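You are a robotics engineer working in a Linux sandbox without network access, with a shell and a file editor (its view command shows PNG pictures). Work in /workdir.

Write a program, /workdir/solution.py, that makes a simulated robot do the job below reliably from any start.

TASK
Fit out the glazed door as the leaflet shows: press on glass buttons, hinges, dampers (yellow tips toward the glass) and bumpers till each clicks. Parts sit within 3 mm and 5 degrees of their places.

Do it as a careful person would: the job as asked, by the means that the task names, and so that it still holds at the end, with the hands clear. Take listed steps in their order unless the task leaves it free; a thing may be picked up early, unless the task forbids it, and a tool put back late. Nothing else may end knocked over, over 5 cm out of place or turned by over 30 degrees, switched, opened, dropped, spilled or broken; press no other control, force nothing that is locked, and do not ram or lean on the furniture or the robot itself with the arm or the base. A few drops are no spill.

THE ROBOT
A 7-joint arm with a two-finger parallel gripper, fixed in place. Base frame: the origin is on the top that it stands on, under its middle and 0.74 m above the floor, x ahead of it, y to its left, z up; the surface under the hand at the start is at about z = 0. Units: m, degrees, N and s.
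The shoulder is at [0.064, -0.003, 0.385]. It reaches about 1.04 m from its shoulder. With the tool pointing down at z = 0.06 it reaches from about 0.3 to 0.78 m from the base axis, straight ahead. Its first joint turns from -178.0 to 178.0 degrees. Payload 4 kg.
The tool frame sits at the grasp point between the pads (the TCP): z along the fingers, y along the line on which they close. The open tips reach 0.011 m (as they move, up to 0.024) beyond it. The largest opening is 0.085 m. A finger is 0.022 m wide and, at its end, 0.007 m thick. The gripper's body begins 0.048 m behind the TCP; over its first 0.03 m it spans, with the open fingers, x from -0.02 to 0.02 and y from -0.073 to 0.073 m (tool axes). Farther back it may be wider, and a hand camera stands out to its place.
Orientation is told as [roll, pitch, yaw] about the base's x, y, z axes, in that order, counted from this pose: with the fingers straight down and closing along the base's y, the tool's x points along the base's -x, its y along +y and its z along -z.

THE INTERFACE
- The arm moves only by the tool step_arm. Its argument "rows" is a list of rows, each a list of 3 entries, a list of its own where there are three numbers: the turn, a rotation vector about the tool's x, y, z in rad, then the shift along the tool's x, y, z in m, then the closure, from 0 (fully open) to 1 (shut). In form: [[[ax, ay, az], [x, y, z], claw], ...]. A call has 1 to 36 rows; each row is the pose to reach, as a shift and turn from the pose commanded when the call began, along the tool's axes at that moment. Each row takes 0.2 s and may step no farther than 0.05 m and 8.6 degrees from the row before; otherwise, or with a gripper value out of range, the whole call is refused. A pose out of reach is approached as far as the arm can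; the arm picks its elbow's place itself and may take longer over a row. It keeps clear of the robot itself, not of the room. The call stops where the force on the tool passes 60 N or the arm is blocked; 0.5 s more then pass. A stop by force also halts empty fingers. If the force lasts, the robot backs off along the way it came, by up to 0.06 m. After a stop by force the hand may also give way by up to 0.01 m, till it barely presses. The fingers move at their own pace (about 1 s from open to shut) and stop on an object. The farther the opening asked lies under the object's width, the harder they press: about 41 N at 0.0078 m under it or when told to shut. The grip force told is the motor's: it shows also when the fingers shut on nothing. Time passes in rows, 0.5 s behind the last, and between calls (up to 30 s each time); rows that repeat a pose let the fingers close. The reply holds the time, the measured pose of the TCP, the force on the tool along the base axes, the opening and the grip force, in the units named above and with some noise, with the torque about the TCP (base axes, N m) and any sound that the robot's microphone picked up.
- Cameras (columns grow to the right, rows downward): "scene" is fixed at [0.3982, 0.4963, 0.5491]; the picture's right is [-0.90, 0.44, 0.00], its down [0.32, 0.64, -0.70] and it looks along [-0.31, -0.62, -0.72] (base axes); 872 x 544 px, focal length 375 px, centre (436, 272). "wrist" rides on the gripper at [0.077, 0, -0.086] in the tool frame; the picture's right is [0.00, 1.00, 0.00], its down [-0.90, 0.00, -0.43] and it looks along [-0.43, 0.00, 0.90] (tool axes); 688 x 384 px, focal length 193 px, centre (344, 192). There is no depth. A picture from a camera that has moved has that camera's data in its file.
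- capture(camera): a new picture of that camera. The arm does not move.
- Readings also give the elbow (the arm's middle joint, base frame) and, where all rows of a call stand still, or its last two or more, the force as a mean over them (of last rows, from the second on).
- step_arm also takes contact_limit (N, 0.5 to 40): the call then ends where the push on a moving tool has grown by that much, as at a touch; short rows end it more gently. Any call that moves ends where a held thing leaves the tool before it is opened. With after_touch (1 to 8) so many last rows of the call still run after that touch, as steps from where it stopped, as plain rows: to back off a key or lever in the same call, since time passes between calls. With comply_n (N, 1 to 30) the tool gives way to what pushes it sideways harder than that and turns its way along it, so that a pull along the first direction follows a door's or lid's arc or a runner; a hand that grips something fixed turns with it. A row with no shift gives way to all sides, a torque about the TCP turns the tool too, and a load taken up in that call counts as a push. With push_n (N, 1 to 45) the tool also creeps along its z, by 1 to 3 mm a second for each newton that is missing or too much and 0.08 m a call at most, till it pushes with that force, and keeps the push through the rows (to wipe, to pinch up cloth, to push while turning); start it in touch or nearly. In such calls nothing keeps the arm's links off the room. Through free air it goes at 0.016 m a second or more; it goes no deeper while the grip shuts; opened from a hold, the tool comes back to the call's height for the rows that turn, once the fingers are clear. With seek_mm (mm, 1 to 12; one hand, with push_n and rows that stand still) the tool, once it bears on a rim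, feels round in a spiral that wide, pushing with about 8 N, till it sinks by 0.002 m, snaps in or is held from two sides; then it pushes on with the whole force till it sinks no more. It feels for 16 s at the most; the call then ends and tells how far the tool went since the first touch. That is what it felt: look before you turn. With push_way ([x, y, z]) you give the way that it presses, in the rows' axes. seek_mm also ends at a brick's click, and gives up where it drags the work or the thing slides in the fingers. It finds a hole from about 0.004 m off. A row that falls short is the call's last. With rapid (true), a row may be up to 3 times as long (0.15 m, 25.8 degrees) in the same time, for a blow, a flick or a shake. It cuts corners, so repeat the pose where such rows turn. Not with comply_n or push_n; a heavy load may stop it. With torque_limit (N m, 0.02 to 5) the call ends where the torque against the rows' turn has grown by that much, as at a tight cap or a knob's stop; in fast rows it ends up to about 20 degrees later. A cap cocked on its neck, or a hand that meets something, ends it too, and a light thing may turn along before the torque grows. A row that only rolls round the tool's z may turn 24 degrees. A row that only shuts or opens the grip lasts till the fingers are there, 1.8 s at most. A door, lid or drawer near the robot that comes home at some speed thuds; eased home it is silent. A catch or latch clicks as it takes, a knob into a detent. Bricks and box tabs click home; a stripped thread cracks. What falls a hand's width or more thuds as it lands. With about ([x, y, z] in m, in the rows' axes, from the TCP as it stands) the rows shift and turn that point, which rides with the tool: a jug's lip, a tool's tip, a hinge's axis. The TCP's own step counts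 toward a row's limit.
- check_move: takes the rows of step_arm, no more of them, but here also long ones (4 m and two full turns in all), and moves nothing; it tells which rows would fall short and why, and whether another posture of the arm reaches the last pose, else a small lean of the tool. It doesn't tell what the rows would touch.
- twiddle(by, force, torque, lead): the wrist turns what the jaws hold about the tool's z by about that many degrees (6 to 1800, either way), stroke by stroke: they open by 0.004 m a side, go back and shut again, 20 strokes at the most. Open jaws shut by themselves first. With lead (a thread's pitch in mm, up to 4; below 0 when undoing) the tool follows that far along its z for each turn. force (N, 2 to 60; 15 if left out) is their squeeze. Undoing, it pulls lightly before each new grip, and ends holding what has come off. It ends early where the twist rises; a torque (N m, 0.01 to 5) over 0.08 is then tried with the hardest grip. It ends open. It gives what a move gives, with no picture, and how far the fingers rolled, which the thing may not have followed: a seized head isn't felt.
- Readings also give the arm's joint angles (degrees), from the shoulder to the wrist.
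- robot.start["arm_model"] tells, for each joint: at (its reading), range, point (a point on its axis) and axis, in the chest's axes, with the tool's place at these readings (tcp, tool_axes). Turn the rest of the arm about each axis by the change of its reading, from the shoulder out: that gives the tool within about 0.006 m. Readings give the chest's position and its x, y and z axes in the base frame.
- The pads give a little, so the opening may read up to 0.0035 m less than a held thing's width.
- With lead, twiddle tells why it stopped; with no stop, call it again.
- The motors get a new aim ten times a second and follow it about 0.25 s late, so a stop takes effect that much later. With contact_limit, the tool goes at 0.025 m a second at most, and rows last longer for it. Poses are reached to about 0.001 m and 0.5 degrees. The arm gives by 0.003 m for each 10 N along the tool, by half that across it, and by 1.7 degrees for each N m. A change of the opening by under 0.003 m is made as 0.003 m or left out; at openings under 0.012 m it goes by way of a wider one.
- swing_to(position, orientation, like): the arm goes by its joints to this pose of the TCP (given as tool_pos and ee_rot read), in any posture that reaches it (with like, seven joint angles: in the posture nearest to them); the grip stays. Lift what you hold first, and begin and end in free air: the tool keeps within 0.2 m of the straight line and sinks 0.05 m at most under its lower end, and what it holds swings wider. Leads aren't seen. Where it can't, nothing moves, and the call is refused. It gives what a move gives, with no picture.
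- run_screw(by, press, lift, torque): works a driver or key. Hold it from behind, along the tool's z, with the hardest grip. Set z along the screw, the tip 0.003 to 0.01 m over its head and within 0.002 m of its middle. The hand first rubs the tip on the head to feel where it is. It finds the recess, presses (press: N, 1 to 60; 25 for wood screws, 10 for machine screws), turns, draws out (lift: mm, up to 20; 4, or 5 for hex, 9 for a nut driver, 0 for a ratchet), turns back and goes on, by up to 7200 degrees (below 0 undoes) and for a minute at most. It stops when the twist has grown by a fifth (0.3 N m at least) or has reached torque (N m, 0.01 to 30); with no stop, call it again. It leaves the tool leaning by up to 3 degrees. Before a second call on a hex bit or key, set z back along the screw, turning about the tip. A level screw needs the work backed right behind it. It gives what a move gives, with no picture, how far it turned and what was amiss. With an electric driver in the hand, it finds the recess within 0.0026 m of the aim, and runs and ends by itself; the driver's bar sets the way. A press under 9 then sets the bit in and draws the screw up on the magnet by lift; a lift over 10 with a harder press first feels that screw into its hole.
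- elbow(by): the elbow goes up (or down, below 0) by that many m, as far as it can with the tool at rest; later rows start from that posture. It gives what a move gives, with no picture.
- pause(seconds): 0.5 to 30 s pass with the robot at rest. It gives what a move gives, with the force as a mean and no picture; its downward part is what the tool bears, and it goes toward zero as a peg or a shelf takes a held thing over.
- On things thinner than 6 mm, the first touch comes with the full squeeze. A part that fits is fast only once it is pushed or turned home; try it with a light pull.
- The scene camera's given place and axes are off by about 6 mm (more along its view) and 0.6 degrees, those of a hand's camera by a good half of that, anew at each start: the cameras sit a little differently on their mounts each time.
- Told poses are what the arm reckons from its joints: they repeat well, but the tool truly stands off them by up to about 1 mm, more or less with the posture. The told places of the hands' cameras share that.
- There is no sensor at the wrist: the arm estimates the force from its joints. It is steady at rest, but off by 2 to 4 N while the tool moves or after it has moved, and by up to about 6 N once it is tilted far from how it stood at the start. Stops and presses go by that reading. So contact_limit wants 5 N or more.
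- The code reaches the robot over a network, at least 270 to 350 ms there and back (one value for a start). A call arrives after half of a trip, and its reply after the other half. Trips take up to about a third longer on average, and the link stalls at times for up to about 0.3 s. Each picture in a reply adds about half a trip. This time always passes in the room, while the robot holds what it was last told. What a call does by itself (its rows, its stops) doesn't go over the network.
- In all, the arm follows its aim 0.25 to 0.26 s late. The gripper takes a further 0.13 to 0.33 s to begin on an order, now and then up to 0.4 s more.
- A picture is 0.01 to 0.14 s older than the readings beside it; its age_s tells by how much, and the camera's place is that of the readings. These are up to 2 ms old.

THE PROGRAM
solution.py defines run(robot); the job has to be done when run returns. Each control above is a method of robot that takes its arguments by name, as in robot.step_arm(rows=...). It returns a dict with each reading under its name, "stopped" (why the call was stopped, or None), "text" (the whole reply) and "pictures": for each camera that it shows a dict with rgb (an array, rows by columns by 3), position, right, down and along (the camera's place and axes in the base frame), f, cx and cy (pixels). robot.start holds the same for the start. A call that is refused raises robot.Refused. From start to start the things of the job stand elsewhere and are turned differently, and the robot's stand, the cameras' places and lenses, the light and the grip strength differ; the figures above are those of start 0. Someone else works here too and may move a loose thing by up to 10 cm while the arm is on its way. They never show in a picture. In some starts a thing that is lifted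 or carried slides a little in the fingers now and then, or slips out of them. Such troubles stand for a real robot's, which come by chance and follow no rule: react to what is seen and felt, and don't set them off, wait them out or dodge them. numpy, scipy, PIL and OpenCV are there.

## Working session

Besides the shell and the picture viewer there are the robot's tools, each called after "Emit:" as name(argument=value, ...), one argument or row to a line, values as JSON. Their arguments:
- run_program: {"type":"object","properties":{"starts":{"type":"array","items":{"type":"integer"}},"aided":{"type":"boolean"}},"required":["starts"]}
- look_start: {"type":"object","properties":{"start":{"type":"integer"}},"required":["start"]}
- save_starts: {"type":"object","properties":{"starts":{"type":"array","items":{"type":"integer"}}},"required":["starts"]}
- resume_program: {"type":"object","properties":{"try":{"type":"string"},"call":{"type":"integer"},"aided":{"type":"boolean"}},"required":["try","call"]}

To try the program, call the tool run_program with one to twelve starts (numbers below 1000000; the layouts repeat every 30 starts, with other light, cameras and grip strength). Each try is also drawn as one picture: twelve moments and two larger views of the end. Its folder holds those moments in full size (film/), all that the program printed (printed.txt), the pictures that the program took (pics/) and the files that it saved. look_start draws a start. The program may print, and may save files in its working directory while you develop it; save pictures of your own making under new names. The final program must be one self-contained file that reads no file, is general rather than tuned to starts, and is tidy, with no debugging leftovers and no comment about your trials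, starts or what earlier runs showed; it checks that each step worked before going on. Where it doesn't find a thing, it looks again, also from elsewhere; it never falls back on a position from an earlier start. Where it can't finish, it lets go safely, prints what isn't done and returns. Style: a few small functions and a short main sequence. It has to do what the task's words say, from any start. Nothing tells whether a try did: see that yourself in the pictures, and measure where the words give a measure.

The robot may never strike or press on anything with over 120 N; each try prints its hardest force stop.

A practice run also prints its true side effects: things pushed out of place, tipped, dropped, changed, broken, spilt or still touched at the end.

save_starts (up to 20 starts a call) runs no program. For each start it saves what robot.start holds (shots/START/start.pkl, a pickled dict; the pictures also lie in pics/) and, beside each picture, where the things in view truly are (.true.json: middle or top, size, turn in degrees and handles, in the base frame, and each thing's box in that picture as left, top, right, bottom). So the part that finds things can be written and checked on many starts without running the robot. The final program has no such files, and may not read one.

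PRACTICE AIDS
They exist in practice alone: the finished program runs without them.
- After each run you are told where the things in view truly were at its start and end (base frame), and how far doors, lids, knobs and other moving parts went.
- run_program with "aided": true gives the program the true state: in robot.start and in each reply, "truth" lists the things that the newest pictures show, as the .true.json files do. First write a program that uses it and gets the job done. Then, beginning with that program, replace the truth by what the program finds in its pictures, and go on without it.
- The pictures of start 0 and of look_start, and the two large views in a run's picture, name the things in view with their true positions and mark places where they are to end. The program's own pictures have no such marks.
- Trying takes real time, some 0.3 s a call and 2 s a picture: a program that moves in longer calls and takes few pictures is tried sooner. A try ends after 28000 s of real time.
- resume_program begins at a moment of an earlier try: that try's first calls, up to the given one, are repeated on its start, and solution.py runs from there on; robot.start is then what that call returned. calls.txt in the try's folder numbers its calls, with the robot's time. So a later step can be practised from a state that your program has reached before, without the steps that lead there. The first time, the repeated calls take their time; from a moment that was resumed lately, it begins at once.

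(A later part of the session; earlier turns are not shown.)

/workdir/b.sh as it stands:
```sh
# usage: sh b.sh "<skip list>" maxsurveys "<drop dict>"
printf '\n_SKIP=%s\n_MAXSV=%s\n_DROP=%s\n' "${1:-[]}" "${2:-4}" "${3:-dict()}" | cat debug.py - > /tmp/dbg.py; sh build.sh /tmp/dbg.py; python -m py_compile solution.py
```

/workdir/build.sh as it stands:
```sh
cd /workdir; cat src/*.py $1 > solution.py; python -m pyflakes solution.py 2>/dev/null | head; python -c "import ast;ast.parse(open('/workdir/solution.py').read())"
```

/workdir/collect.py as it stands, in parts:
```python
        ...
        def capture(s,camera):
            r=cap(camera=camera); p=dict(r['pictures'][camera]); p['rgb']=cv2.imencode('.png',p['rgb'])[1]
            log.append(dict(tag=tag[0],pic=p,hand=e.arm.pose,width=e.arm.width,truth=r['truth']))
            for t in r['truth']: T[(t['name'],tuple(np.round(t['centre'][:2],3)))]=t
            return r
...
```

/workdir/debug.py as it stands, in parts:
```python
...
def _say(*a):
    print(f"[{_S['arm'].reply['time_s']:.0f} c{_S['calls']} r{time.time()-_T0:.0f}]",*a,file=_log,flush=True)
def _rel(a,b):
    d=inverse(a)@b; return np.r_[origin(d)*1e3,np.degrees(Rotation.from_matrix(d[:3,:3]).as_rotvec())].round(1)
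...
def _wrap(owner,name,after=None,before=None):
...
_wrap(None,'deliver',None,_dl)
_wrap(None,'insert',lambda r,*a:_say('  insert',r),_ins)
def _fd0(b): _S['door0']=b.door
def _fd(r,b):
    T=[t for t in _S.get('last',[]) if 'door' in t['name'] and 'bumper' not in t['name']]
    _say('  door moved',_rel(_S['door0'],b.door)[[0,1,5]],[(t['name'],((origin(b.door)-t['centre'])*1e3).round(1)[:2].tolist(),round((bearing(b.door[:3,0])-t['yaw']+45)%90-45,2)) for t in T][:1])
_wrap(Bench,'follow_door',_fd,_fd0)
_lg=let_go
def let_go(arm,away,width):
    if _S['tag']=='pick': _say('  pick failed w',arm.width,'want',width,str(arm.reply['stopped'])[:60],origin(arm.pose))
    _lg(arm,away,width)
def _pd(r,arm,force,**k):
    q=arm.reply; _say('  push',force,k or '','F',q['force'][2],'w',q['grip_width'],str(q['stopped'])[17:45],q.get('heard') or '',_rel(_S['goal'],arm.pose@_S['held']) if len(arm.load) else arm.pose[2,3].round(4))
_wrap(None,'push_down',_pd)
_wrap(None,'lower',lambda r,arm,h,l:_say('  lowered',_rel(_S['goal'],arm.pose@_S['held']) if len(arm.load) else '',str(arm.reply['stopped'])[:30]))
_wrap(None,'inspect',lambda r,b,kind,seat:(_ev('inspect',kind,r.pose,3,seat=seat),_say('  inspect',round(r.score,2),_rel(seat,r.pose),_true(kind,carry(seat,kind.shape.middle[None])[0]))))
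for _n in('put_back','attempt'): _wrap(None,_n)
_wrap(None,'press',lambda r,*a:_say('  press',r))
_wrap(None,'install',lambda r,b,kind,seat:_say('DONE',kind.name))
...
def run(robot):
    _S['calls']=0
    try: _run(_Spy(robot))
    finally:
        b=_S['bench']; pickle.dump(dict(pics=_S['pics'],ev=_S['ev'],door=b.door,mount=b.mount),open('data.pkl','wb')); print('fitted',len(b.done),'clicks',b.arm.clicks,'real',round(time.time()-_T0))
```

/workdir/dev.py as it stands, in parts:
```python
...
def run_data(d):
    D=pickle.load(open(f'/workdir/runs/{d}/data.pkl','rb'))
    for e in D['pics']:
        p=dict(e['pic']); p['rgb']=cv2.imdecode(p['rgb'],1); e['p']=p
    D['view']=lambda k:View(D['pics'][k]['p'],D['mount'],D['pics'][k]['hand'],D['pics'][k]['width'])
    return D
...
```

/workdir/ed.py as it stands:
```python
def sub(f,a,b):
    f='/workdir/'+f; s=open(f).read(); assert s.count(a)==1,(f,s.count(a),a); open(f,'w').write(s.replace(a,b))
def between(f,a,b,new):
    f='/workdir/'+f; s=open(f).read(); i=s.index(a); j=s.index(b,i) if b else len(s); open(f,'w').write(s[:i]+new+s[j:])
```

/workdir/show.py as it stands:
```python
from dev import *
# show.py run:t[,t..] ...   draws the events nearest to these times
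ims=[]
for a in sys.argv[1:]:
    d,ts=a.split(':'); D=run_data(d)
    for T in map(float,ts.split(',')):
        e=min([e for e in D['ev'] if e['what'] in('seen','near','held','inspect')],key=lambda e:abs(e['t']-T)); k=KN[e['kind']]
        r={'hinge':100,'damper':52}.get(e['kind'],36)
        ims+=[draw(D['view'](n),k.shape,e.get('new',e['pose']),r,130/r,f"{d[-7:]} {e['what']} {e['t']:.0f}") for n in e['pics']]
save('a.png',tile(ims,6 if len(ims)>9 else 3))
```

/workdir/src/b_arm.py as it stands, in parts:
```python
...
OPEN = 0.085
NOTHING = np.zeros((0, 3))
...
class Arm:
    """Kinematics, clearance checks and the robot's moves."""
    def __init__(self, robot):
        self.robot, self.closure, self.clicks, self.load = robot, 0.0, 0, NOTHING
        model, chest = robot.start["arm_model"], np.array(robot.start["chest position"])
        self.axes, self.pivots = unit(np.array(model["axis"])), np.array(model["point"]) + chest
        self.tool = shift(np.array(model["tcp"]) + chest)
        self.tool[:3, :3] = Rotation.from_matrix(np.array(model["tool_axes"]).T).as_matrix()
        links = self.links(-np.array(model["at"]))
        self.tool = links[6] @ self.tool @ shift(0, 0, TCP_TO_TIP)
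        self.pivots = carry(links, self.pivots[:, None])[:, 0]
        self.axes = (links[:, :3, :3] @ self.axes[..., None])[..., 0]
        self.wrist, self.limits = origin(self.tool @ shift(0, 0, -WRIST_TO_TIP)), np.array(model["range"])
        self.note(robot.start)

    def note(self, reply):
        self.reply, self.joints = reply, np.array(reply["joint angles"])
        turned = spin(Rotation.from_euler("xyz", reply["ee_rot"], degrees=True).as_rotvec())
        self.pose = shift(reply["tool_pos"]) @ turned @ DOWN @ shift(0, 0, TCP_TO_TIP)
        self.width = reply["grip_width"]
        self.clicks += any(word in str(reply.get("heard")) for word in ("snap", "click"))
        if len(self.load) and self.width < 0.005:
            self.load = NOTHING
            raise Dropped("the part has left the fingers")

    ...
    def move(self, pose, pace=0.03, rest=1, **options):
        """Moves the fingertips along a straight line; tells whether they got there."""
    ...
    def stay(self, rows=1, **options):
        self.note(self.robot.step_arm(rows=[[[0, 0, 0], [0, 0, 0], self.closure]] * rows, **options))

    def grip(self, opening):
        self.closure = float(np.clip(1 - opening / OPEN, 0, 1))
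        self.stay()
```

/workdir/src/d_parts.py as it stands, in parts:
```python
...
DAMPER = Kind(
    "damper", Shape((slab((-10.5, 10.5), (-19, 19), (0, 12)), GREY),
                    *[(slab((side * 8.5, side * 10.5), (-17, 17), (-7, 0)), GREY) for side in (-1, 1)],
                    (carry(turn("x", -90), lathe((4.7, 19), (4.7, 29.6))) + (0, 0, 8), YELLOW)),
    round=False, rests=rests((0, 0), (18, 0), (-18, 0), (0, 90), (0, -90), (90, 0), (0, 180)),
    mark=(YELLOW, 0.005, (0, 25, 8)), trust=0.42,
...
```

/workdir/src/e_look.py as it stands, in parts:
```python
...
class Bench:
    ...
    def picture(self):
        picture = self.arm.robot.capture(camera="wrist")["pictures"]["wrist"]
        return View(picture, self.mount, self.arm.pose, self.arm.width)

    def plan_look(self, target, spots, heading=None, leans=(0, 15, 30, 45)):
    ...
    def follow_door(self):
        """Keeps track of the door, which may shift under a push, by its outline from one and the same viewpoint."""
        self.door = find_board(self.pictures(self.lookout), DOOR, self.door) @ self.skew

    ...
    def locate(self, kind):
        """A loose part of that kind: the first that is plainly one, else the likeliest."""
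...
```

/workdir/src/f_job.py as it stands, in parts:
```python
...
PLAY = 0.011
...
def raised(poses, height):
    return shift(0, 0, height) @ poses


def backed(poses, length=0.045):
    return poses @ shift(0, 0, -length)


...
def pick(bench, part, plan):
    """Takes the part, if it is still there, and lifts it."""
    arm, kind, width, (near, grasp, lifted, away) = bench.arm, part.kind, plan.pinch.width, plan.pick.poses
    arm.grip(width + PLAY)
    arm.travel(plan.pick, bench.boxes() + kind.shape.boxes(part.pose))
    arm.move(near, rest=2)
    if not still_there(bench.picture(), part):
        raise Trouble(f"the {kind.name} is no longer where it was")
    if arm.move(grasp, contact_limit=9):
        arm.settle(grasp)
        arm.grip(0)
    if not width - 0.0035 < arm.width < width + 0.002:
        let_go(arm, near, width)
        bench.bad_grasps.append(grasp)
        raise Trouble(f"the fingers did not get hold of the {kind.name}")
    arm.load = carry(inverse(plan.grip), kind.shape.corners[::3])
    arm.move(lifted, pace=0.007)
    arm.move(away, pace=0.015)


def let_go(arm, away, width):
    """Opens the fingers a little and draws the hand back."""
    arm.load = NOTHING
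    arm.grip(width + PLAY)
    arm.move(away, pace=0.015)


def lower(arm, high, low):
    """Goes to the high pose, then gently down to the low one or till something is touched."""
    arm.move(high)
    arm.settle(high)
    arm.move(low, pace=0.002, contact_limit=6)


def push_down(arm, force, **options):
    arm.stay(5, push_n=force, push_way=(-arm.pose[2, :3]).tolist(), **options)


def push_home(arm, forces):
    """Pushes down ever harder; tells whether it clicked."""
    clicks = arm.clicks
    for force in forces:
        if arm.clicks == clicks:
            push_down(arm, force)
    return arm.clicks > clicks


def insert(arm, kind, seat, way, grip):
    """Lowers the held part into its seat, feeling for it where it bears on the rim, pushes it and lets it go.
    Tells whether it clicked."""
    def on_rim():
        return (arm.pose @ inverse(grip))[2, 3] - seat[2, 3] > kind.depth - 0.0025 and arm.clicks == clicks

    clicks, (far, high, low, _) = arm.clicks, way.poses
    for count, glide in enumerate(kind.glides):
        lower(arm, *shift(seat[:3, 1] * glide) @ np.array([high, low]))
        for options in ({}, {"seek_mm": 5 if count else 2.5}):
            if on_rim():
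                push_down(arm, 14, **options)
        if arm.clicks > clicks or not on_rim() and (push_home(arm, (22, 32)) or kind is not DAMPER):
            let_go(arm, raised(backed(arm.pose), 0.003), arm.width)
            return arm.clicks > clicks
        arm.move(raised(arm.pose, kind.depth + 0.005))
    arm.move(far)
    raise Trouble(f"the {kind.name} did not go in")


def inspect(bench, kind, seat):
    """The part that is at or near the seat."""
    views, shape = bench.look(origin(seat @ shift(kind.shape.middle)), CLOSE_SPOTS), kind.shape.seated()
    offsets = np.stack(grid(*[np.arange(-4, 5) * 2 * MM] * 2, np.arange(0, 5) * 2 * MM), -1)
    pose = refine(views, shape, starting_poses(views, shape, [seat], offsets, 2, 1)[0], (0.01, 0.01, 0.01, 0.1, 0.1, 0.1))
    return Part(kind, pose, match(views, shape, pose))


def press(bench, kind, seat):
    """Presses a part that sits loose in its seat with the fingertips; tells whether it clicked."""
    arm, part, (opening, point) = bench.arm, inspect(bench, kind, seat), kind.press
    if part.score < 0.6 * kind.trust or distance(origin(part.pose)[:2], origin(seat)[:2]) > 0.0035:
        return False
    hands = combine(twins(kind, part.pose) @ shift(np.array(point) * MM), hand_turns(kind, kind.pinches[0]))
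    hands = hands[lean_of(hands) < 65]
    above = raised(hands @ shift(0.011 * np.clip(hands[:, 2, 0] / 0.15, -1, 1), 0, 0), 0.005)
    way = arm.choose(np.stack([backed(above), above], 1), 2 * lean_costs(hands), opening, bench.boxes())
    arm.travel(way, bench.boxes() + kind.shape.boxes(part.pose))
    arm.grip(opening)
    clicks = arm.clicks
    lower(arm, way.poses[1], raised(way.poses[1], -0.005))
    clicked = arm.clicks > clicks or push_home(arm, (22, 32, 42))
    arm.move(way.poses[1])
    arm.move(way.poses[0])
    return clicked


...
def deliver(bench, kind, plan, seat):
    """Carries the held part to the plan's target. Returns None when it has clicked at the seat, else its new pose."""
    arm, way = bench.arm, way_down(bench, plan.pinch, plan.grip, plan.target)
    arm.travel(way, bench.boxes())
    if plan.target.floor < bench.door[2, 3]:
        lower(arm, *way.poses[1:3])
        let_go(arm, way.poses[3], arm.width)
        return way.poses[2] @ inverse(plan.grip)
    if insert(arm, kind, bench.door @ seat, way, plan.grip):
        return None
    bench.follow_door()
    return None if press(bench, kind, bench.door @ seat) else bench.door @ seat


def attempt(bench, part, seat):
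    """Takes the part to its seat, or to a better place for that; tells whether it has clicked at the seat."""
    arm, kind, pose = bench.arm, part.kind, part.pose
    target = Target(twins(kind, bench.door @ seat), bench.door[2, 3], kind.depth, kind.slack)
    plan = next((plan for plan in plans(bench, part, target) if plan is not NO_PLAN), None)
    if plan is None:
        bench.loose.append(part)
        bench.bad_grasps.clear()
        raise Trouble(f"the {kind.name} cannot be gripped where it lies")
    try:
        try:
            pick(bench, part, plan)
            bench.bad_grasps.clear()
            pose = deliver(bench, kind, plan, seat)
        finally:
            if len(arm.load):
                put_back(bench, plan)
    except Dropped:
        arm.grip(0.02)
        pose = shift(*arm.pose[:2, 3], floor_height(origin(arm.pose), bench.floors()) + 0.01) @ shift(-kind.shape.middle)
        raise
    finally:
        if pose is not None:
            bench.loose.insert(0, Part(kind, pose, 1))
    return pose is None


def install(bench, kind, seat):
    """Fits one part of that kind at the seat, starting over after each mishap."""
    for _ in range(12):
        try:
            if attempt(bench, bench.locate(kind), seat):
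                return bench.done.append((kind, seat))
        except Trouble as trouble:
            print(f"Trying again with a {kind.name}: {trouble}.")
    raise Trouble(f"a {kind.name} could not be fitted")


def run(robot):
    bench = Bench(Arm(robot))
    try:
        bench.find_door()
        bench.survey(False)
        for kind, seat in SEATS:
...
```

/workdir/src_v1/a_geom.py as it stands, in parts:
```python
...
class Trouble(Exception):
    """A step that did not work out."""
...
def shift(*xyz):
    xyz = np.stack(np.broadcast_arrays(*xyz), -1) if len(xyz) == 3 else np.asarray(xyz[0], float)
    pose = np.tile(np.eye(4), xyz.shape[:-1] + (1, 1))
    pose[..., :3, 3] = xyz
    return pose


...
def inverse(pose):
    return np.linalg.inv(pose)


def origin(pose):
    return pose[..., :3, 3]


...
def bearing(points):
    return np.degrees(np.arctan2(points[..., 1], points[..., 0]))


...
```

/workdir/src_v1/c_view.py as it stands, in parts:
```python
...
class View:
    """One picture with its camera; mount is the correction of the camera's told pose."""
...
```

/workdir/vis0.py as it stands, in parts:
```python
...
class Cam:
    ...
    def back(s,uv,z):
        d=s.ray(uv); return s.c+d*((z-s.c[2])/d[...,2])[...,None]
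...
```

```bash
cd /workdir && cat > /tmp/x.py <<'E'

def run(robot):
    arm=Arm(robot); arm.closure=1-.037/.085
    def say(t):
        r=robot.capture(camera='wrist'); q=arm.reply
        print(t,origin(arm.pose).round(4),q['force'],q['grip_width'],repr(q.get('heard')),q['stopped'],[(x['centre'],x['tilt']) for x in r['truth'] if 'button' in x['name']])
    say('start')
    arm.grip(0.03); say('30')
    arm.grip(0.0); say('0')
E
sh build.sh /tmp/x.py
```

```text
(no output)
```

Emit:
resume_program(
  try="027_start6",
  call=138,
  aided=true,
)

```text
start 6: the program ran to its end; ended at 286 s after 5 calls; force stops 0; side effects: none; picture: runs/031_start6/film.png
truly, at the start (base frame, m): glass button middle [0.545, -0.09, 0.01], turned 124.0 degrees; glass button middle [0.68, -0.199, 0.01], turned -37.0 degrees; glass button middle [0.687, 0.025, 0.01], turned 145.0 degrees; glass button middle [0.6, -0.36, 0.01], turned -36.0 degrees; cup hinge middle [0.015, 0.394, 0.014], turned -161.0 degrees; cup hinge middle [0.202, 0.502, 0.011], turned 134.0 degrees; clip-on damper middle [0.23, 0.384, 0.01], turned -15.0 degrees; clip-on damper middle [0.193, 0.292, 0.014], turned -84.0 degrees; door bumper middle [0.36, -0.165, 0.009], turned -151.0 degrees; door bumper middle [0.353, -0.223, 0.007], turned 155.0 degrees; leaflet middle [0.608, 0.335, 0.133], turned -45.0 degrees; glazed door middle [0.396, 0.113, 0.025], turned -45.0 degrees
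truly, at the end (base frame, m): glass button middle [0.545, -0.09, 0.01], turned 124.0 degrees; glass button middle [0.527, 0.046, 0.034], turned -50.0 degrees; glass button middle [0.687, 0.025, 0.01], turned 145.0 degrees; glass button middle [0.551, -0.395, 0.013], turned -56.0 degrees; cup hinge middle [0.015, 0.394, 0.014], turned -161.0 degrees; cup hinge middle [0.202, 0.502, 0.011], turned 134.0 degrees; clip-on damper middle [0.23, 0.384, 0.01], turned -15.0 degrees; clip-on damper middle [0.193, 0.292, 0.014], turned -84.0 degrees; door bumper middle [0.36, -0.165, 0.009], turned -151.0 degrees; door bumper middle [0.353, -0.223, 0.007], turned 155.0 degrees; peg block middle [0.573, -0.17, 0.009], turned -45.0 degrees
start [ 0.599  -0.3597  0.0097] [0.0, -1.3, 1.6] 0.0376 None None [([0.545, -0.09, 0.01], 0), ([0.527, 0.046, 0.034], 0), ([0.687, 0.025, 0.01], 0), ([0.551, -0.395, 0.013], 90)]
30 [ 0.5988 -0.3597  0.0099] [-0.8, 0.6, -0.4] 0.0304 None None [([0.545, -0.09, 0.01], 0), ([0.527, 0.046, 0.034], 0), ([0.687, 0.025, 0.01], 0), ([0.551, -0.395, 0.013], 90)]
0 [ 0.5989 -0.3597  0.01  ] [-0.8, 0.6, -0.4] 0.0 None None [([0.545, -0.09, 0.01], 0), ([0.527, 0.046, 0.034], 0), ([0.687, 0.025, 0.01], 0), ([0.551, -0.395, 0.013], 90)]
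```

```bash
cd /workdir && export OMP_NUM_THREADS=1 && python - <<'E'
from dev import *
D=run_data('027_start6')
for k,e in enumerate(D['pics']):
    if 265<e['t']<300: print(k,e['tag'],e['t'],origin(e['hand']),[(x['centre'],x['tilt']) for x in e['truth'] if 'button' in x['name'] and x['centre'][1]<-.3])
E
python show.py 027_start6:272,278,299
```

```text
30 locate 266.6 [ 0.669 -0.311  0.065] [([0.6, -0.36, 0.01], 0)]
31 locate 269.3 [ 0.55  -0.29   0.065] [([0.6, -0.36, 0.01], 0)]
32 locate 271.8 [ 0.595 -0.375  0.065] [([0.6, -0.36, 0.01], 0)]
33 pick 277.6 [ 0.599 -0.36   0.055] [([0.6, -0.36, 0.01], 0)]
34 locate 293.9 [ 0.668 -0.311  0.065] [([0.551, -0.395, 0.013], 90)]
35 locate 296.4 [ 0.55  -0.291  0.065] [([0.551, -0.395, 0.013], 90)]
36 locate 298.9 [ 0.596 -0.374  0.065] [([0.551, -0.395, 0.013], 90)]
```

View /workdir/v/a.png

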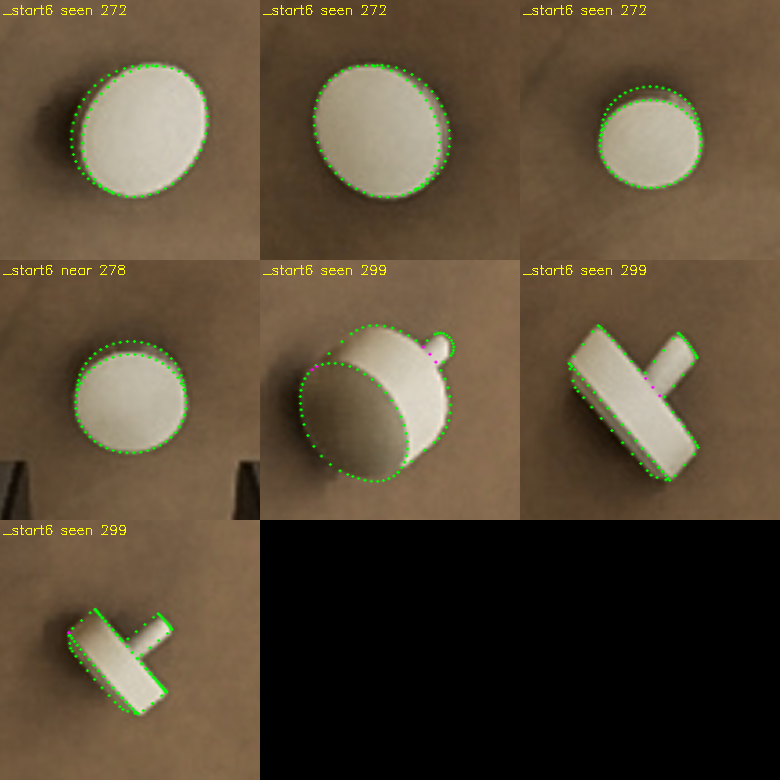

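```bash
cd /workdir && python - <<'E'
from ed import *
f='src/b_arm.py'
sub(f,'''        self.robot, self.closure, self.clicks, self.load = robot, 0.0, 0, NOTHING
''','''        self.robot, self.closure, self.load, self.clicks, self.pops = robot, 0.0, NOTHING, 0, 0
''')
sub(f,'''        self.clicks += any(word in str(reply.get("heard")) for word in ("snap", "click"))
''','''        self.clicks += str(reply.get("heard")).count("snap")
        self.pops += str(reply.get("heard")).count("pop")
''')
sub(f,'''    def grip(self, opening):
        self.closure = float(np.clip(1 - opening / OPEN, 0, 1))
        self.stay()
''','''    def grip(self, opening, **options):
        self.closure = float(np.clip(1 - opening / OPEN, 0, 1))
        self.stay(**options)

    def downward(self, force):
        """The options for pushing straight down with that force."""
        return {"push_n": force, "push_way": (-self.pose[2, :3]).tolist()}
''')
sub('src/e_look.py','''        picture = self.arm.robot.capture(camera="wrist")["pictures"]["wrist"]
        return View(picture, self.mount, self.arm.pose, self.arm.width)
''','''        self.arm.note(self.arm.robot.capture(camera="wrist"))
        return View(self.arm.reply["pictures"]["wrist"], self.mount, self.arm.pose, self.arm.width)
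''')
f='src/f_job.py'
between(f,'def let_go(','def lower(','''def let_go(arm, width, **options):
    """Opens the fingers a little wider than the width and draws the hand back."""
    arm.load = NOTHING
    arm.grip(width + PLAY, **options)
    arm.move(raised(backed(arm.pose), 0.003), pace=0.015)


''')
sub(f,"let_go(arm, near, width)","let_go(arm, width)")
between(f,'def push_down(','def inspect(','''def push_home(arm, forces):
    """Pushes down ever harder; tells whether it clicked."""
    clicks = arm.clicks
    for force in forces:
        if arm.clicks == clicks:
            arm.stay(5, **arm.downward(force))
    return arm.clicks > clicks


def insert(arm, kind, seat, way, grip):
    """Lowers the held part into its seat, feeling for it where it bears on the rim, and pushes it.
    The fingers open while they still push, lest they draw the part out again."""
    def on_rim():
        return (arm.pose @ inverse(grip))[2, 3] - seat[2, 3] > kind.depth - 0.0025 and arm.clicks == clicks

    clicks, (far, high, low, _) = arm.clicks, way.poses
    for count, glide in enumerate(kind.glides):
        lower(arm, *shift(seat[:3, 1] * glide) @ np.array([high, low]))
        for options in ({}, {"seek_mm": 5 if count else 2.5}):
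            if on_rim():
                arm.stay(5, **arm.downward(14), **options)
        if arm.clicks > clicks or not on_rim() and (push_home(arm, (22,) if kind.round else (22, 32)) or kind is not DAMPER):
            return let_go(arm, arm.width, **arm.downward(8))
        arm.move(raised(arm.pose, kind.depth + 0.005))
    arm.move(far)
    raise Trouble(f"the {kind.name} did not go in")


''')
sub(f,'''    """Presses a part that sits loose in its seat with the fingertips; tells whether it clicked."""''','''    """Presses the part in that seat with the fingertips till it clicks; tells whether the part was there."""''')
sub(f,'''    clicked = arm.clicks > clicks or push_home(arm, (22, 32, 42))
    arm.move(way.poses[1])
    arm.move(way.poses[0])
    return clicked
''','''    if arm.clicks == clicks:
        push_home(arm, (22, 32, 42))
    arm.move(way.poses[1])
    arm.move(way.poses[0])
    return True


def secure(bench):
    """Presses the fitted parts again, the latest first, till any that was heard to pop out has clicked anew."""
    arm = bench.arm
    for kind, seat in bench.done[::-1]:
        if arm.clicks - arm.pops < len(bench.done):
            press(bench, kind, bench.door @ seat)
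    arm.pops = arm.clicks - len(bench.done)
''')
sub(f,"    let_go(arm, raised(backed(arm.pose), 0.003), arm.width)\n\n\n# ---","    let_go(arm, arm.width)\n\n\n# ---")
between(f,"        let_go(arm, way.poses[3], arm.width)","def attempt(",'''        let_go(arm, arm.width)
        return way.poses[2] @ inverse(plan.grip)
    clicks, pops = arm.clicks, arm.pops
    insert(arm, kind, bench.door @ seat, way, plan.grip)
    if arm.clicks > clicks and arm.pops == pops:
        return None
    bench.follow_door()
    return None if press(bench, kind, bench.door @ seat) and arm.clicks > clicks else bench.door @ seat


''')
between(f,"def install(","def run(",'''def install(bench, kind, seat):
    """Fits one part of that kind at the seat, starting over after each mishap."""
    count = len(bench.done)
    for _ in range(12):
        try:
            if len(bench.done) == count and attempt(bench, bench.locate(kind), seat):
                bench.done.append((kind, seat))
            if len(bench.done) > count:
                secure(bench)
                return bench.follow_door()
        except Trouble as trouble:
            print(f"Trying again with a {kind.name}: {trouble}.")
    raise Trouble(f"a {kind.name} could not be fitted")


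''')
sub(f,"            install(bench, kind, seat)\n            bench.follow_door()\n","            install(bench, kind, seat)\n")
f='debug.py'
between(f,"_lg=let_go","_wrap(None,'lower'",'''_lg=let_go
def let_go(arm,width,**k):
    if _S['tag']=='pick': _say('  pick failed w',arm.width,'want',width,str(arm.reply['stopped'])[:60],origin(arm.pose))
    _lg(arm,width,**k)
_stay=Arm.stay
def _pd(arm,rows=1,**k):
    z=arm.pose[2,3]; _stay(arm,rows,**k)
    if 'push_n' in k:
        q=arm.reply; _say('  push' if rows>1 else '  open',k['push_n'],k.get('seek_mm',''),'F',q['force'][2],'w',q['grip_width'],str(q['stopped'])[17:45],q.get('heard') or '',_rel(_S['goal'],arm.pose@_S['held']) if len(arm.load) else round((arm.pose[2,3]-z)*1e3,1))
Arm.stay=_pd
''')
sub(f,"_wrap(None,'insert',lambda r,*a:_say('  insert',r),_ins)","_wrap(None,'insert',None,_ins)")
sub(f,"'clicks',b.arm.clicks","'clicks',b.arm.clicks,'pops',b.arm.pops")
sub(f,"round((bearing(b.door[:3,0])-t['yaw']+45)%90-45,2))","round(float(bearing(b.door[:3,0])-t['yaw']+45)%90-45,2))")
sub(f,"[(t['name'],((origin","[(((origin")
E
grep -n "way.poses\[3\]\|backed(low)" src/f_job.py; sh b.sh "[]" 2
```

```text
78:    return bench.arm.choose(np.stack([backed(high), high, low, backed(low)], 1),
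```

Emit:
run_program(
  starts=[2,3,4,7,8,9,10,11],
  aided=true,
)

```text
start 2: the program crashed; ended at 11 s after 4 calls; force stops 0; side effects: none; picture: runs/032_start2/film.png
truly, at the start (base frame, m): glass button middle [0.64, -0.187, 0.01], turned -148.0 degrees; glass button middle [0.541, -0.278, 0.01], turned 153.0 degrees; glass button middle [0.393, -0.195, 0.01], turned -179.0 degrees; glass button middle [0.67, 0.072, 0.01], turned 32.0 degrees; cup hinge middle [0.045, 0.502, 0.013], turned -18.0 degrees; cup hinge middle [0.036, 0.296, 0.023], turned -46.0 degrees; clip-on damper middle [0.203, 0.442, 0.01], turned 68.0 degrees; clip-on damper middle [-0.011, 0.378, 0.018], turned -36.0 degrees; door bumper middle [0.603, 0.04, 0.007], turned -22.0 degrees; door bumper middle [0.354, -0.277, 0.007], turned 117.0 degrees; glazed door middle [0.361, 0.149, 0.025], turned -45.0 degrees; peg block middle [0.537, -0.134, 0.009], turned -45.0 degrees
truly, at the end (base frame, m): glass button middle [0.64, -0.187, 0.01], turned -148.0 degrees; glass button middle [0.541, -0.278, 0.01], turned 153.0 degrees; glass button middle [0.393, -0.195, 0.01], turned -179.0 degrees; glass button middle [0.67, 0.072, 0.01], turned 32.0 degrees; cup hinge middle [0.045, 0.502, 0.013], turned -18.0 degrees; cup hinge middle [0.036, 0.296, 0.023], turned -46.0 degrees; clip-on damper middle [0.203, 0.442, 0.01], turned 68.0 degrees; clip-on damper middle [-0.011, 0.378, 0.018], turned -36.0 degrees; door bumper middle [0.603, 0.04, 0.007], turned -22.0 degrees; glazed door middle [0.361, 0.149, 0.025], turned -45.0 degrees; leaflet middle [0.506, 0.401, 0.133], turned -45.0 degrees; hinge board middle [0.038, 0.353, 0.012], turned -46.0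 degrees; peg block middle [0.537, -0.134, 0.009], turned -45.0 degrees
fitted 0 clicks 0 pops 0 real 11
Traceback (most recent call last):
  File "solution.py", line 1470, in run
    try: _run(_Spy(robot))
         ~~~~^^^^^^^^^^^^^
  File "solution.py", line 1341, in run
    bench.find_door()
    ~~~~~~~~~~~~~~~^^
  File "solution.py", line 1368, in g
    try: r=f(*a,**k)
           ~^^^^^^^^
  File "solution.py", line 928, in find_door
    near += self.look(origin(self.door), [(0.02, 0, height)], -self.door[:3, 1])
            ~~~~~~~~~^^^^^^^^^^^^^^^^^^^^^^^^^^^^^^^^^^^^^^^^^^^^^^^^^^^^^^^^^^^
  File "solution.py", line 919, in look
    return self.pictures(self.plan_look(*aim))
           ~~~~~~~~~~~~~^^^^^^^^^^^^^^^^^^^^^^
  File "solution.py", line 915, in pictures
    views.append(self.picture())
                 ~~~~~~~~~~~~^^
  File "solution.py", line 895, in picture
    self.arm.note(self.arm.robot.capture(camera="wrist"))
    ~~~~~~~~~~~~~^^^^^^^^^^^^^^^^^^^^^^^^^^^^^^^^^^^^^^^^
  File "solution.py", line 157, in note
    self.reply, self.joints = reply, np.array(reply["joint angles"])
                                              ~~~~~^^^^^^^^^^^^^^^^
KeyError: 'joint angles'

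start 3: the program crashed; ended at 8 s after 3 calls; force stops 0; side effects: none; picture: runs/032_start3/film.png
truly, at the start (base frame, m): glass button middle [0.217, -0.678, 0.01], turned -35.0 degrees; glass button middle [0.319, -0.497, 0.01], turned 92.0 degrees; glass button middle [0.448, -0.507, 0.01], turned -25.0 degrees; glass button middle [0.452, -0.567, 0.01], turned -35.0 degrees; cup hinge middle [0.185, 0.234, 0.011], turned -102.0 degrees; cup hinge middle [0.244, 0.046, 0.023], turned -90.0 degrees; clip-on damper middle [0.29, 0.22, 0.01], turned 156.0 degrees; clip-on damper middle [0.559, 0.075, 0.01], turned -82.0 degrees; leaflet middle [0.655, -0.256, 0.133], turned -92.0 degrees; glazed door middle [0.36, -0.25, 0.025], turned -90.0 degrees; hinge board middle [0.285, 0.085, 0.012], turned -90.0 degrees
truly, at the end (base frame, m): glass button middle [0.217, -0.678, 0.01], turned -35.0 degrees; glass button middle [0.319, -0.497, 0.01], turned 92.0 degrees; glass button middle [0.448, -0.507, 0.01], turned -25.0 degrees; glass button middle [0.452, -0.567, 0.01], turned -35.0 degrees; cup hinge middle [0.185, 0.234, 0.011], turned -102.0 degrees; cup hinge middle [0.244, 0.046, 0.023], turned -90.0 degrees; clip-on damper middle [0.29, 0.22, 0.01], turned 156.0 degrees; clip-on damper middle [0.559, 0.075, 0.01], turned -82.0 degrees; glazed door middle [0.36, -0.25, 0.025], turned -90.0 degrees; leaflet middle [0.655, -0.256, 0.133], turned -92.0 degrees; peg block middle [0.285, -0.575, 0.009], turned -90.0 degrees; hinge board middle [0.285, 0.085, 0.012], turned -90.0 degrees
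fitted 0 clicks 0 pops 0 real 9
Traceback (most recent call last):
  File "solution.py", line 1470, in run
    try: _run(_Spy(robot))
         ~~~~^^^^^^^^^^^^^
  File "solution.py", line 1341, in run
    bench.find_door()
    ~~~~~~~~~~~~~~~^^
  File "solution.py", line 1368, in g
    try: r=f(*a,**k)
           ~^^^^^^^^
  File "solution.py", line 928, in find_door
    near += self.look(origin(self.door), [(0.02, 0, height)], -self.door[:3, 1])
            ~~~~~~~~~^^^^^^^^^^^^^^^^^^^^^^^^^^^^^^^^^^^^^^^^^^^^^^^^^^^^^^^^^^^
  File "solution.py", line 919, in look
    return self.pictures(self.plan_look(*aim))
           ~~~~~~~~~~~~~^^^^^^^^^^^^^^^^^^^^^^
  File "solution.py", line 915, in pictures
    views.append(self.picture())
                 ~~~~~~~~~~~~^^
  File "solution.py", line 895, in picture
    self.arm.note(self.arm.robot.capture(camera="wrist"))
    ~~~~~~~~~~~~~^^^^^^^^^^^^^^^^^^^^^^^^^^^^^^^^^^^^^^^^
  File "solution.py", line 157, in note
    self.reply, self.joints = reply, np.array(reply["joint angles"])
                                              ~~~~~^^^^^^^^^^^^^^^^
KeyError: 'joint angles'

start 4: the program crashed; ended at 7 s after 3 calls; force stops 0; side effects: none; picture: runs/032_start4/film.png
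truly, at the start (base frame, m): glass button middle [0.198, -0.369, 0.018], turned 168.0 degrees; glass button middle [0.414, -0.377, 0.01], turned 51.0 degrees; glass button middle [0.354, -0.532, 0.01], turned 11.0 degrees; glass button middle [0.391, -0.324, 0.008], turned -114.0 degrees; cup hinge middle [0.223, 0.283, 0.023], turned -91.0 degrees; cup hinge middle [0.221, 0.205, 0.023], turned -91.0 degrees; clip-on damper middle [0.386, 0.228, 0.014], turned -12.0 degrees; clip-on damper middle [0.524, 0.239, 0.01], turned 110.0 degrees; door bumper middle [0.469, -0.524, 0.007], turned 65.0 degrees; door bumper middle [0.071, -0.35, 0.007], turned -52.0 degrees; leaflet middle [0.663, -0.124, 0.133], turned -88.0 degrees; glazed door middle [0.36, -0.1, 0.025], turned -90.0 degrees
truly, at the end (base frame, m): glass button middle [0.198, -0.369, 0.018], turned 168.0 degrees; glass button middle [0.414, -0.377, 0.01], turned 51.0 degrees; glass button middle [0.354, -0.532, 0.01], turned 11.0 degrees; glass button middle [0.391, -0.324, 0.008], turned -114.0 degrees; cup hinge middle [0.223, 0.283, 0.023], turned -91.0 degrees; cup hinge middle [0.221, 0.205, 0.023], turned -91.0 degrees; clip-on damper middle [0.386, 0.228, 0.014], turned -12.0 degrees; clip-on damper middle [0.524, 0.239, 0.01], turned 110.0 degrees; door bumper middle [0.469, -0.524, 0.007], turned 65.0 degrees; door bumper middle [0.071, -0.35, 0.007], turned -52.0 degrees; glazed door middle [0.36, -0.1, 0.025], turned -90.0 degrees; leaflet middle [0.663, -0.124, 0.133], turned -88.0 degrees; peg block middle [0.248, -0.397, 0.009], turned -90.0 degrees; hinge board middle [0.263, 0.243, 0.012], turned -91.0 degrees
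fitted 0 clicks 0 pops 0 real 9
Traceback (most recent call last):
  File "solution.py", line 1470, in run
    try: _run(_Spy(robot))
         ~~~~^^^^^^^^^^^^^
  File "solution.py", line 1341, in run
    bench.find_door()
    ~~~~~~~~~~~~~~~^^
  File "solution.py", line 1368, in g
    try: r=f(*a,**k)
           ~^^^^^^^^
  File "solution.py", line 928, in find_door
    near += self.look(origin(self.door), [(0.02, 0, height)], -self.door[:3, 1])
            ~~~~~~~~~^^^^^^^^^^^^^^^^^^^^^^^^^^^^^^^^^^^^^^^^^^^^^^^^^^^^^^^^^^^
  File "solution.py", line 919, in look
    return self.pictures(self.plan_look(*aim))
           ~~~~~~~~~~~~~^^^^^^^^^^^^^^^^^^^^^^
  File "solution.py", line 915, in pictures
    views.append(self.picture())
                 ~~~~~~~~~~~~^^
  File "solution.py", line 895, in picture
    self.arm.note(self.arm.robot.capture(camera="wrist"))
    ~~~~~~~~~~~~~^^^^^^^^^^^^^^^^^^^^^^^^^^^^^^^^^^^^^^^^
  File "solution.py", line 157, in note
    self.reply, self.joints = reply, np.array(reply["joint angles"])
                                              ~~~~~^^^^^^^^^^^^^^^^
KeyError: 'joint angles'

start 7: the program crashed; ended at 7 s after 3 calls; force stops 0; side effects: none; picture: runs/032_start7/film.png
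truly, at the start (base frame, m): glass button middle [0.132, -0.304, 0.01], turned 162.0 degrees; glass button middle [0.492, -0.279, 0.01], turned 123.0 degrees; glass button middle [0.192, -0.236, 0.01], turned 14.0 degrees; glass button middle [0.413, -0.396, 0.01], turned -117.0 degrees; cup hinge middle [0.249, 0.421, 0.011], turned -78.0 degrees; cup hinge middle [0.189, 0.28, 0.023], turned -82.0 degrees; clip-on damper middle [0.399, 0.408, 0.01], turned 18.0 degrees; clip-on damper middle [0.394, 0.298, 0.01], turned 157.0 degrees; door bumper middle [0.283, -0.463, 0.007], turned 151.0 degrees; door bumper middle [0.07, -0.236, 0.007], turned 106.0 degrees; peg block middle [0.285, -0.325, 0.009], turned -90.0 degrees; leaflet middle [0.658, -0.025, 0.133], turned -89.0 degrees; glazed door middle [0.36, 0.0, 0.025], turned -90.0 degrees
truly, at the end (base frame, m): glass button middle [0.132, -0.304, 0.01], turned 162.0 degrees; glass button middle [0.492, -0.279, 0.01], turned 123.0 degrees; glass button middle [0.192, -0.236, 0.01], turned 14.0 degrees; glass button middle [0.413, -0.396, 0.01], turned -117.0 degrees; cup hinge middle [0.249, 0.421, 0.011], turned -78.0 degrees; cup hinge middle [0.189, 0.28, 0.023], turned -82.0 degrees; clip-on damper middle [0.399, 0.408, 0.01], turned 18.0 degrees; clip-on damper middle [0.394, 0.298, 0.01], turned 157.0 degrees; door bumper middle [0.283, -0.463, 0.007], turned 151.0 degrees; door bumper middle [0.07, -0.236, 0.007], turned 106.0 degrees; glazed door middle [0.36, 0.0, 0.025], turned -90.0 degrees; leaflet middle [0.658, -0.025, 0.133], turned -89.0 degrees; peg block middle [0.285, -0.325, 0.009], turned -90.0 degrees
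fitted 0 clicks 0 pops 0 real 9
Traceback (most recent call last):
  File "solution.py", line 1470, in run
    try: _run(_Spy(robot))
         ~~~~^^^^^^^^^^^^^
  File "solution.py", line 1341, in run
    bench.find_door()
    ~~~~~~~~~~~~~~~^^
  File "solution.py", line 1368, in g
    try: r=f(*a,**k)
           ~^^^^^^^^
  File "solution.py", line 928, in find_door
    near += self.look(origin(self.door), [(0.02, 0, height)], -self.door[:3, 1])
            ~~~~~~~~~^^^^^^^^^^^^^^^^^^^^^^^^^^^^^^^^^^^^^^^^^^^^^^^^^^^^^^^^^^^
  File "solution.py", line 919, in look
    return self.pictures(self.plan_look(*aim))
           ~~~~~~~~~~~~~^^^^^^^^^^^^^^^^^^^^^^
  File "solution.py", line 915, in pictures
    views.append(self.picture())
                 ~~~~~~~~~~~~^^
  File "solution.py", line 895, in picture
    self.arm.note(self.arm.robot.capture(camera="wrist"))
    ~~~~~~~~~~~~~^^^^^^^^^^^^^^^^^^^^^^^^^^^^^^^^^^^^^^^^
  File "solution.py", line 157, in note
    self.reply, self.joints = reply, np.array(reply["joint angles"])
                                              ~~~~~^^^^^^^^^^^^^^^^
KeyError: 'joint angles'

start 8: the program crashed; ended at 8 s after 3 calls; force stops 0; side effects: none; picture: runs/032_start8/film.png
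truly, at the start (base frame, m): glass button middle [0.645, -0.012, 0.01], turned 13.0 degrees; glass button middle [0.484, -0.252, 0.01], turned -39.0 degrees; glass button middle [0.447, -0.356, 0.01], turned 29.0 degrees; glass button middle [0.55, -0.091, 0.01], turned 141.0 degrees; cup hinge middle [0.264, 0.473, 0.011], turned -135.0 degrees; cup hinge middle [0.021, 0.46, 0.011], turned -121.0 degrees; clip-on damper middle [0.07, 0.304, 0.018], turned 110.0 degrees; clip-on damper middle [0.238, 0.282, 0.01], turned -31.0 degrees; door bumper middle [0.649, -0.229, 0.007], turned 180.0 degrees; door bumper middle [0.419, -0.219, 0.007], turned 30.0 degrees; peg block middle [0.573, -0.17, 0.009], turned -45.0 degrees; glazed door middle [0.396, 0.113, 0.025], turned -45.0 degrees; leaflet middle [0.642, 0.295, 0.133], turned -43.0 degrees
truly, at the end (base frame, m): glass button middle [0.645, -0.012, 0.01], turned 13.0 degrees; glass button middle [0.447, -0.356, 0.01], turned 29.0 degrees; glass button middle [0.55, -0.091, 0.01], turned 141.0 degrees; cup hinge middle [0.264, 0.473, 0.011], turned -135.0 degrees; cup hinge middle [0.021, 0.46, 0.011], turned -121.0 degrees; clip-on damper middle [0.07, 0.304, 0.018], turned 110.0 degrees; clip-on damper middle [0.238, 0.282, 0.01], turned -31.0 degrees; glazed door middle [0.396, 0.113, 0.025], turned -45.0 degrees; leaflet middle [0.642, 0.295, 0.133], turned -43.0 degrees; hinge board middle [0.106, 0.297, 0.012], turned -45.0 degrees; peg block middle [0.573, -0.17, 0.009], turned -45.0 degrees
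fitted 0 clicks 0 pops 0 real 9
Traceback (most recent call last):
  File "solution.py", line 1470, in run
    try: _run(_Spy(robot))
         ~~~~^^^^^^^^^^^^^
  File "solution.py", line 1341, in run
    bench.find_door()
    ~~~~~~~~~~~~~~~^^
  File "solution.py", line 1368, in g
    try: r=f(*a,**k)
           ~^^^^^^^^
  File "solution.py", line 928, in find_door
    near += self.look(origin(self.door), [(0.02, 0, height)], -self.door[:3, 1])
            ~~~~~~~~~^^^^^^^^^^^^^^^^^^^^^^^^^^^^^^^^^^^^^^^^^^^^^^^^^^^^^^^^^^^
  File "solution.py", line 919, in look
    return self.pictures(self.plan_look(*aim))
           ~~~~~~~~~~~~~^^^^^^^^^^^^^^^^^^^^^^
  File "solution.py", line 915, in pictures
    views.append(self.picture())
                 ~~~~~~~~~~~~^^
  File "solution.py", line 895, in picture
    self.arm.note(self.arm.robot.capture(camera="wrist"))
    ~~~~~~~~~~~~~^^^^^^^^^^^^^^^^^^^^^^^^^^^^^^^^^^^^^^^^
  File "solution.py", line 157, in note
    self.reply, self.joints = reply, np.array(reply["joint angles"])
                                              ~~~~~^^^^^^^^^^^^^^^^
KeyError: 'joint angles'

start 9: the program crashed; ended at 9 s after 3 calls; force stops 0; side effects: none; picture: runs/032_start9/film.png
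truly, at the start (base frame, m): glass button middle [0.421, -0.363, 0.01], turned 74.0 degrees; glass button middle [0.387, -0.575, 0.01], turned 79.0 degrees; glass button middle [0.072, -0.408, 0.01], turned -74.0 degrees; glass button middle [0.476, -0.49, 0.01], turned 14.0 degrees; cup hinge middle [0.148, 0.344, 0.013], turned 64.0 degrees; cup hinge middle [0.34, 0.245, 0.019], turned 86.0 degrees; clip-on damper middle [0.524, 0.2, 0.01], turned -8.0 degrees; clip-on damper middle [0.434, 0.185, 0.01], turned 149.0 degrees; door bumper middle [0.323, -0.354, 0.007], turned -118.0 degrees; door bumper middle [0.164, -0.491, 0.007], turned -174.0 degrees; peg block middle [0.285, -0.425, 0.009], turned -90.0 degrees; glazed door middle [0.36, -0.1, 0.025], turned -90.0 degrees
truly, at the end (base frame, m): glass button middle [0.421, -0.363, 0.01], turned 74.0 degrees; glass button middle [0.387, -0.575, 0.01], turned 79.0 degrees; glass button middle [0.072, -0.408, 0.01], turned -74.0 degrees; glass button middle [0.476, -0.49, 0.01], turned 14.0 degrees; cup hinge middle [0.148, 0.344, 0.013], turned 64.0 degrees; cup hinge middle [0.34, 0.245, 0.019], turned 86.0 degrees; clip-on damper middle [0.524, 0.2, 0.01], turned -8.0 degrees; clip-on damper middle [0.434, 0.185, 0.01], turned 149.0 degrees; door bumper middle [0.323, -0.354, 0.007], turned -118.0 degrees; glazed door middle [0.36, -0.1, 0.025], turned -90.0 degrees; leaflet middle [0.661, -0.135, 0.133], turned -88.0 degrees; peg block middle [0.285, -0.425, 0.009], turned -90.0 degrees; hinge board middle [0.283, 0.26, 0.012], turned -99.0 degrees
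fitted 0 clicks 0 pops 0 real 10
Traceback (most recent call last):
  File "solution.py", line 1470, in run
    try: _run(_Spy(robot))
         ~~~~^^^^^^^^^^^^^
  File "solution.py", line 1341, in run
    bench.find_door()
    ~~~~~~~~~~~~~~~^^
  File "solution.py", line 1368, in g
    try: r=f(*a,**k)
           ~^^^^^^^^
  File "solution.py", line 928, in find_door
    near += self.look(origin(self.door), [(0.02, 0, height)], -self.door[:3, 1])
            ~~~~~~~~~^^^^^^^^^^^^^^^^^^^^^^^^^^^^^^^^^^^^^^^^^^^^^^^^^^^^^^^^^^^
  File "solution.py", line 919, in look
    return self.pictures(self.plan_look(*aim))
           ~~~~~~~~~~~~~^^^^^^^^^^^^^^^^^^^^^^
  File "solution.py", line 915, in pictures
    views.append(self.picture())
                 ~~~~~~~~~~~~^^
  File "solution.py", line 895, in picture
    self.arm.note(self.arm.robot.capture(camera="wrist"))
    ~~~~~~~~~~~~~^^^^^^^^^^^^^^^^^^^^^^^^^^^^^^^^^^^^^^^^
  File "solution.py", line 157, in note
    self.reply, self.joints = reply, np.array(reply["joint angles"])
                                              ~~~~~^^^^^^^^^^^^^^^^
KeyError: 'joint angles'

start 10: the program crashed; ended at 8 s after 3 calls; force stops 0; side effects: none; picture: runs/032_start10/film.png
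truly, at the start (base frame, m): glass button middle [0.285, -0.221, 0.01], turned 124.0 degrees; glass button middle [0.514, -0.252, 0.01], turned -139.0 degrees; glass button middle [0.602, -0.152, 0.01], turned -129.0 degrees; glass button middle [0.416, -0.21, 0.01], turned 60.0 degrees; cup hinge middle [0.209, 0.453, 0.011], turned 151.0 degrees; cup hinge middle [-0.038, 0.515, 0.011], turned -166.0 degrees; clip-on damper middle [0.005, 0.338, 0.018], turned -17.0 degrees; clip-on damper middle [0.098, 0.325, 0.018], turned -33.0 degrees; door bumper middle [0.596, 0.039, 0.007], turned -23.0 degrees; door bumper middle [0.263, -0.167, 0.007], turned -123.0 degrees; peg block middle [0.526, -0.089, 0.009], turned -51.0 degrees
truly, at the end (base frame, m): glass button middle [0.285, -0.221, 0.01], turned 124.0 degrees; cup hinge middle [0.209, 0.453, 0.011], turned 151.0 degrees; cup hinge middle [-0.038, 0.515, 0.011], turned -166.0 degrees; clip-on damper middle [0.005, 0.338, 0.018], turned -17.0 degrees; clip-on damper middle [0.098, 0.325, 0.018], turned -33.0 degrees; door bumper middle [0.596, 0.039, 0.007], turned -23.0 degrees; glazed door middle [0.325, 0.184, 0.025], turned -45.0 degrees; leaflet middle [0.49, 0.429, 0.133], turned -47.0 degrees; hinge board middle [0.034, 0.344, 0.012], turned -49.0 degrees; peg block middle [0.526, -0.089, 0.009], turned -51.0 degrees
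fitted 0 clicks 0 pops 0 real 9
Traceback (most recent call last):
  File "solution.py", line 1470, in run
    try: _run(_Spy(robot))
         ~~~~^^^^^^^^^^^^^
  File "solution.py", line 1341, in run
    bench.find_door()
    ~~~~~~~~~~~~~~~^^
  File "solution.py", line 1368, in g
    try: r=f(*a,**k)
           ~^^^^^^^^
  File "solution.py", line 928, in find_door
    near += self.look(origin(self.door), [(0.02, 0, height)], -self.door[:3, 1])
            ~~~~~~~~~^^^^^^^^^^^^^^^^^^^^^^^^^^^^^^^^^^^^^^^^^^^^^^^^^^^^^^^^^^^
  File "solution.py", line 919, in look
    return self.pictures(self.plan_look(*aim))
           ~~~~~~~~~~~~~^^^^^^^^^^^^^^^^^^^^^^
  File "solution.py", line 915, in pictures
    views.append(self.picture())
                 ~~~~~~~~~~~~^^
  File "solution.py", line 895, in picture
    self.arm.note(self.arm.robot.capture(camera="wrist"))
    ~~~~~~~~~~~~~^^^^^^^^^^^^^^^^^^^^^^^^^^^^^^^^^^^^^^^^
  File "solution.py", line 157, in note
    self.reply, self.joints = reply, np.array(reply["joint angles"])
                                              ~~~~~^^^^^^^^^^^^^^^^
KeyError: 'joint angles'

start 11: the program crashed; ended at 8 s after 3 calls; force stops 0; side effects: none; picture: runs/032_start11/film.png
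truly, at the start (base frame, m): glass button middle [0.746, -0.32, 0.01], turned 113.0 degrees; glass button middle [0.481, -0.347, 0.01], turned 124.0 degrees; glass button middle [0.418, -0.255, 0.01], turned 59.0 degrees; glass button middle [0.598, -0.152, 0.01], turned 116.0 degrees; cup hinge middle [0.047, 0.301, 0.011], turned -170.0 degrees; cup hinge middle [0.175, 0.17, 0.023], turned -45.0 degrees; clip-on damper middle [0.383, 0.298, 0.01], turned -108.0 degrees; clip-on damper middle [0.336, 0.433, 0.01], turned -47.0 degrees; door bumper middle [0.693, -0.345, 0.007], turned 120.0 degrees; door bumper middle [0.729, -0.067, 0.007], turned -135.0 degrees; glazed door middle [0.467, 0.043, 0.025], turned -45.0 degrees; peg block middle [0.644, -0.24, 0.009], turned -45.0 degrees; leaflet middle [0.638, 0.282, 0.133], turned -46.0 degrees
truly, at the end (base frame, m): glass button middle [0.746, -0.32, 0.01], turned 113.0 degrees; glass button middle [0.481, -0.347, 0.01], turned 124.0 degrees; glass button middle [0.418, -0.255, 0.01], turned 59.0 degrees; glass button middle [0.598, -0.152, 0.01], turned 116.0 degrees; cup hinge middle [0.047, 0.301, 0.011], turned -170.0 degrees; cup hinge middle [0.175, 0.17, 0.023], turned -45.0 degrees; clip-on damper middle [0.383, 0.298, 0.01], turned -108.0 degrees; clip-on damper middle [0.336, 0.433, 0.01], turned -47.0 degrees; door bumper middle [0.693, -0.345, 0.007], turned 120.0 degrees; door bumper middle [0.729, -0.067, 0.007], turned -135.0 degrees; glazed door middle [0.467, 0.043, 0.025], turned -45.0 degrees; leaflet middle [0.638, 0.282, 0.133], turned -46.0 degrees; hinge board middle [0.177, 0.226, 0.012], turned -45.0 degrees; peg block middle [0.644, -0.24, 0.009], turned -45.0 degrees
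fitted 0 clicks 0 pops 0 real 9
Traceback (most recent call last):
  File "solution.py", line 1470, in run
    try: _run(_Spy(robot))
         ~~~~^^^^^^^^^^^^^
  File "solution.py", line 1341, in run
    bench.find_door()
    ~~~~~~~~~~~~~~~^^
  File "solution.py", line 1368, in g
    try: r=f(*a,**k)
           ~^^^^^^^^
  File "solution.py", line 928, in find_door
    near += self.look(origin(self.door), [(0.02, 0, height)], -self.door[:3, 1])
            ~~~~~~~~~^^^^^^^^^^^^^^^^^^^^^^^^^^^^^^^^^^^^^^^^^^^^^^^^^^^^^^^^^^^
  File "solution.py", line 919, in look
    return self.pictures(self.plan_look(*aim))
           ~~~~~~~~~~~~~^^^^^^^^^^^^^^^^^^^^^^
  File "solution.py", line 915, in pictures
    views.append(self.picture())
                 ~~~~~~~~~~~~^^
  File "solution.py", line 895, in picture
    self.arm.note(self.arm.robot.capture(camera="wrist"))
    ~~~~~~~~~~~~~^^^^^^^^^^^^^^^^^^^^^^^^^^^^^^^^^^^^^^^^
  File "solution.py", line 157, in note
    self.reply, self.joints = reply, np.array(reply["joint angles"])
                                              ~~~~~^^^^^^^^^^^^^^^^
KeyError: 'joint angles'
```

```bash
cd /workdir && python - <<'E'
from ed import *
sub('src/e_look.py','''        self.arm.note(self.arm.robot.capture(camera="wrist"))
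        return View(self.arm.reply["pictures"]["wrist"], self.mount, self.arm.pose, self.arm.width)
''','''        picture = self.arm.robot.capture(camera="wrist")["pictures"]["wrist"]
        return View(picture, self.mount, self.arm.pose, self.arm.width)
''')
E
sh b.sh "[]" 2
cat > sumlog.sh <<'E'
# usage: sh sumlog.sh runs/033*   -> the notable lines
for d in "$@"; do echo "== $d"; grep -h "!\|pop\|thud\|refused\|near\|failed\|TEST\|GAVE\|scan\|survey\|table\|stopped [a-z]\|press False\|seat inf room 0$" $d/log.txt | grep -v "held thing left\|lowered" | cut -c1-${W:-170}; done
E
```

```text
(no output)
```

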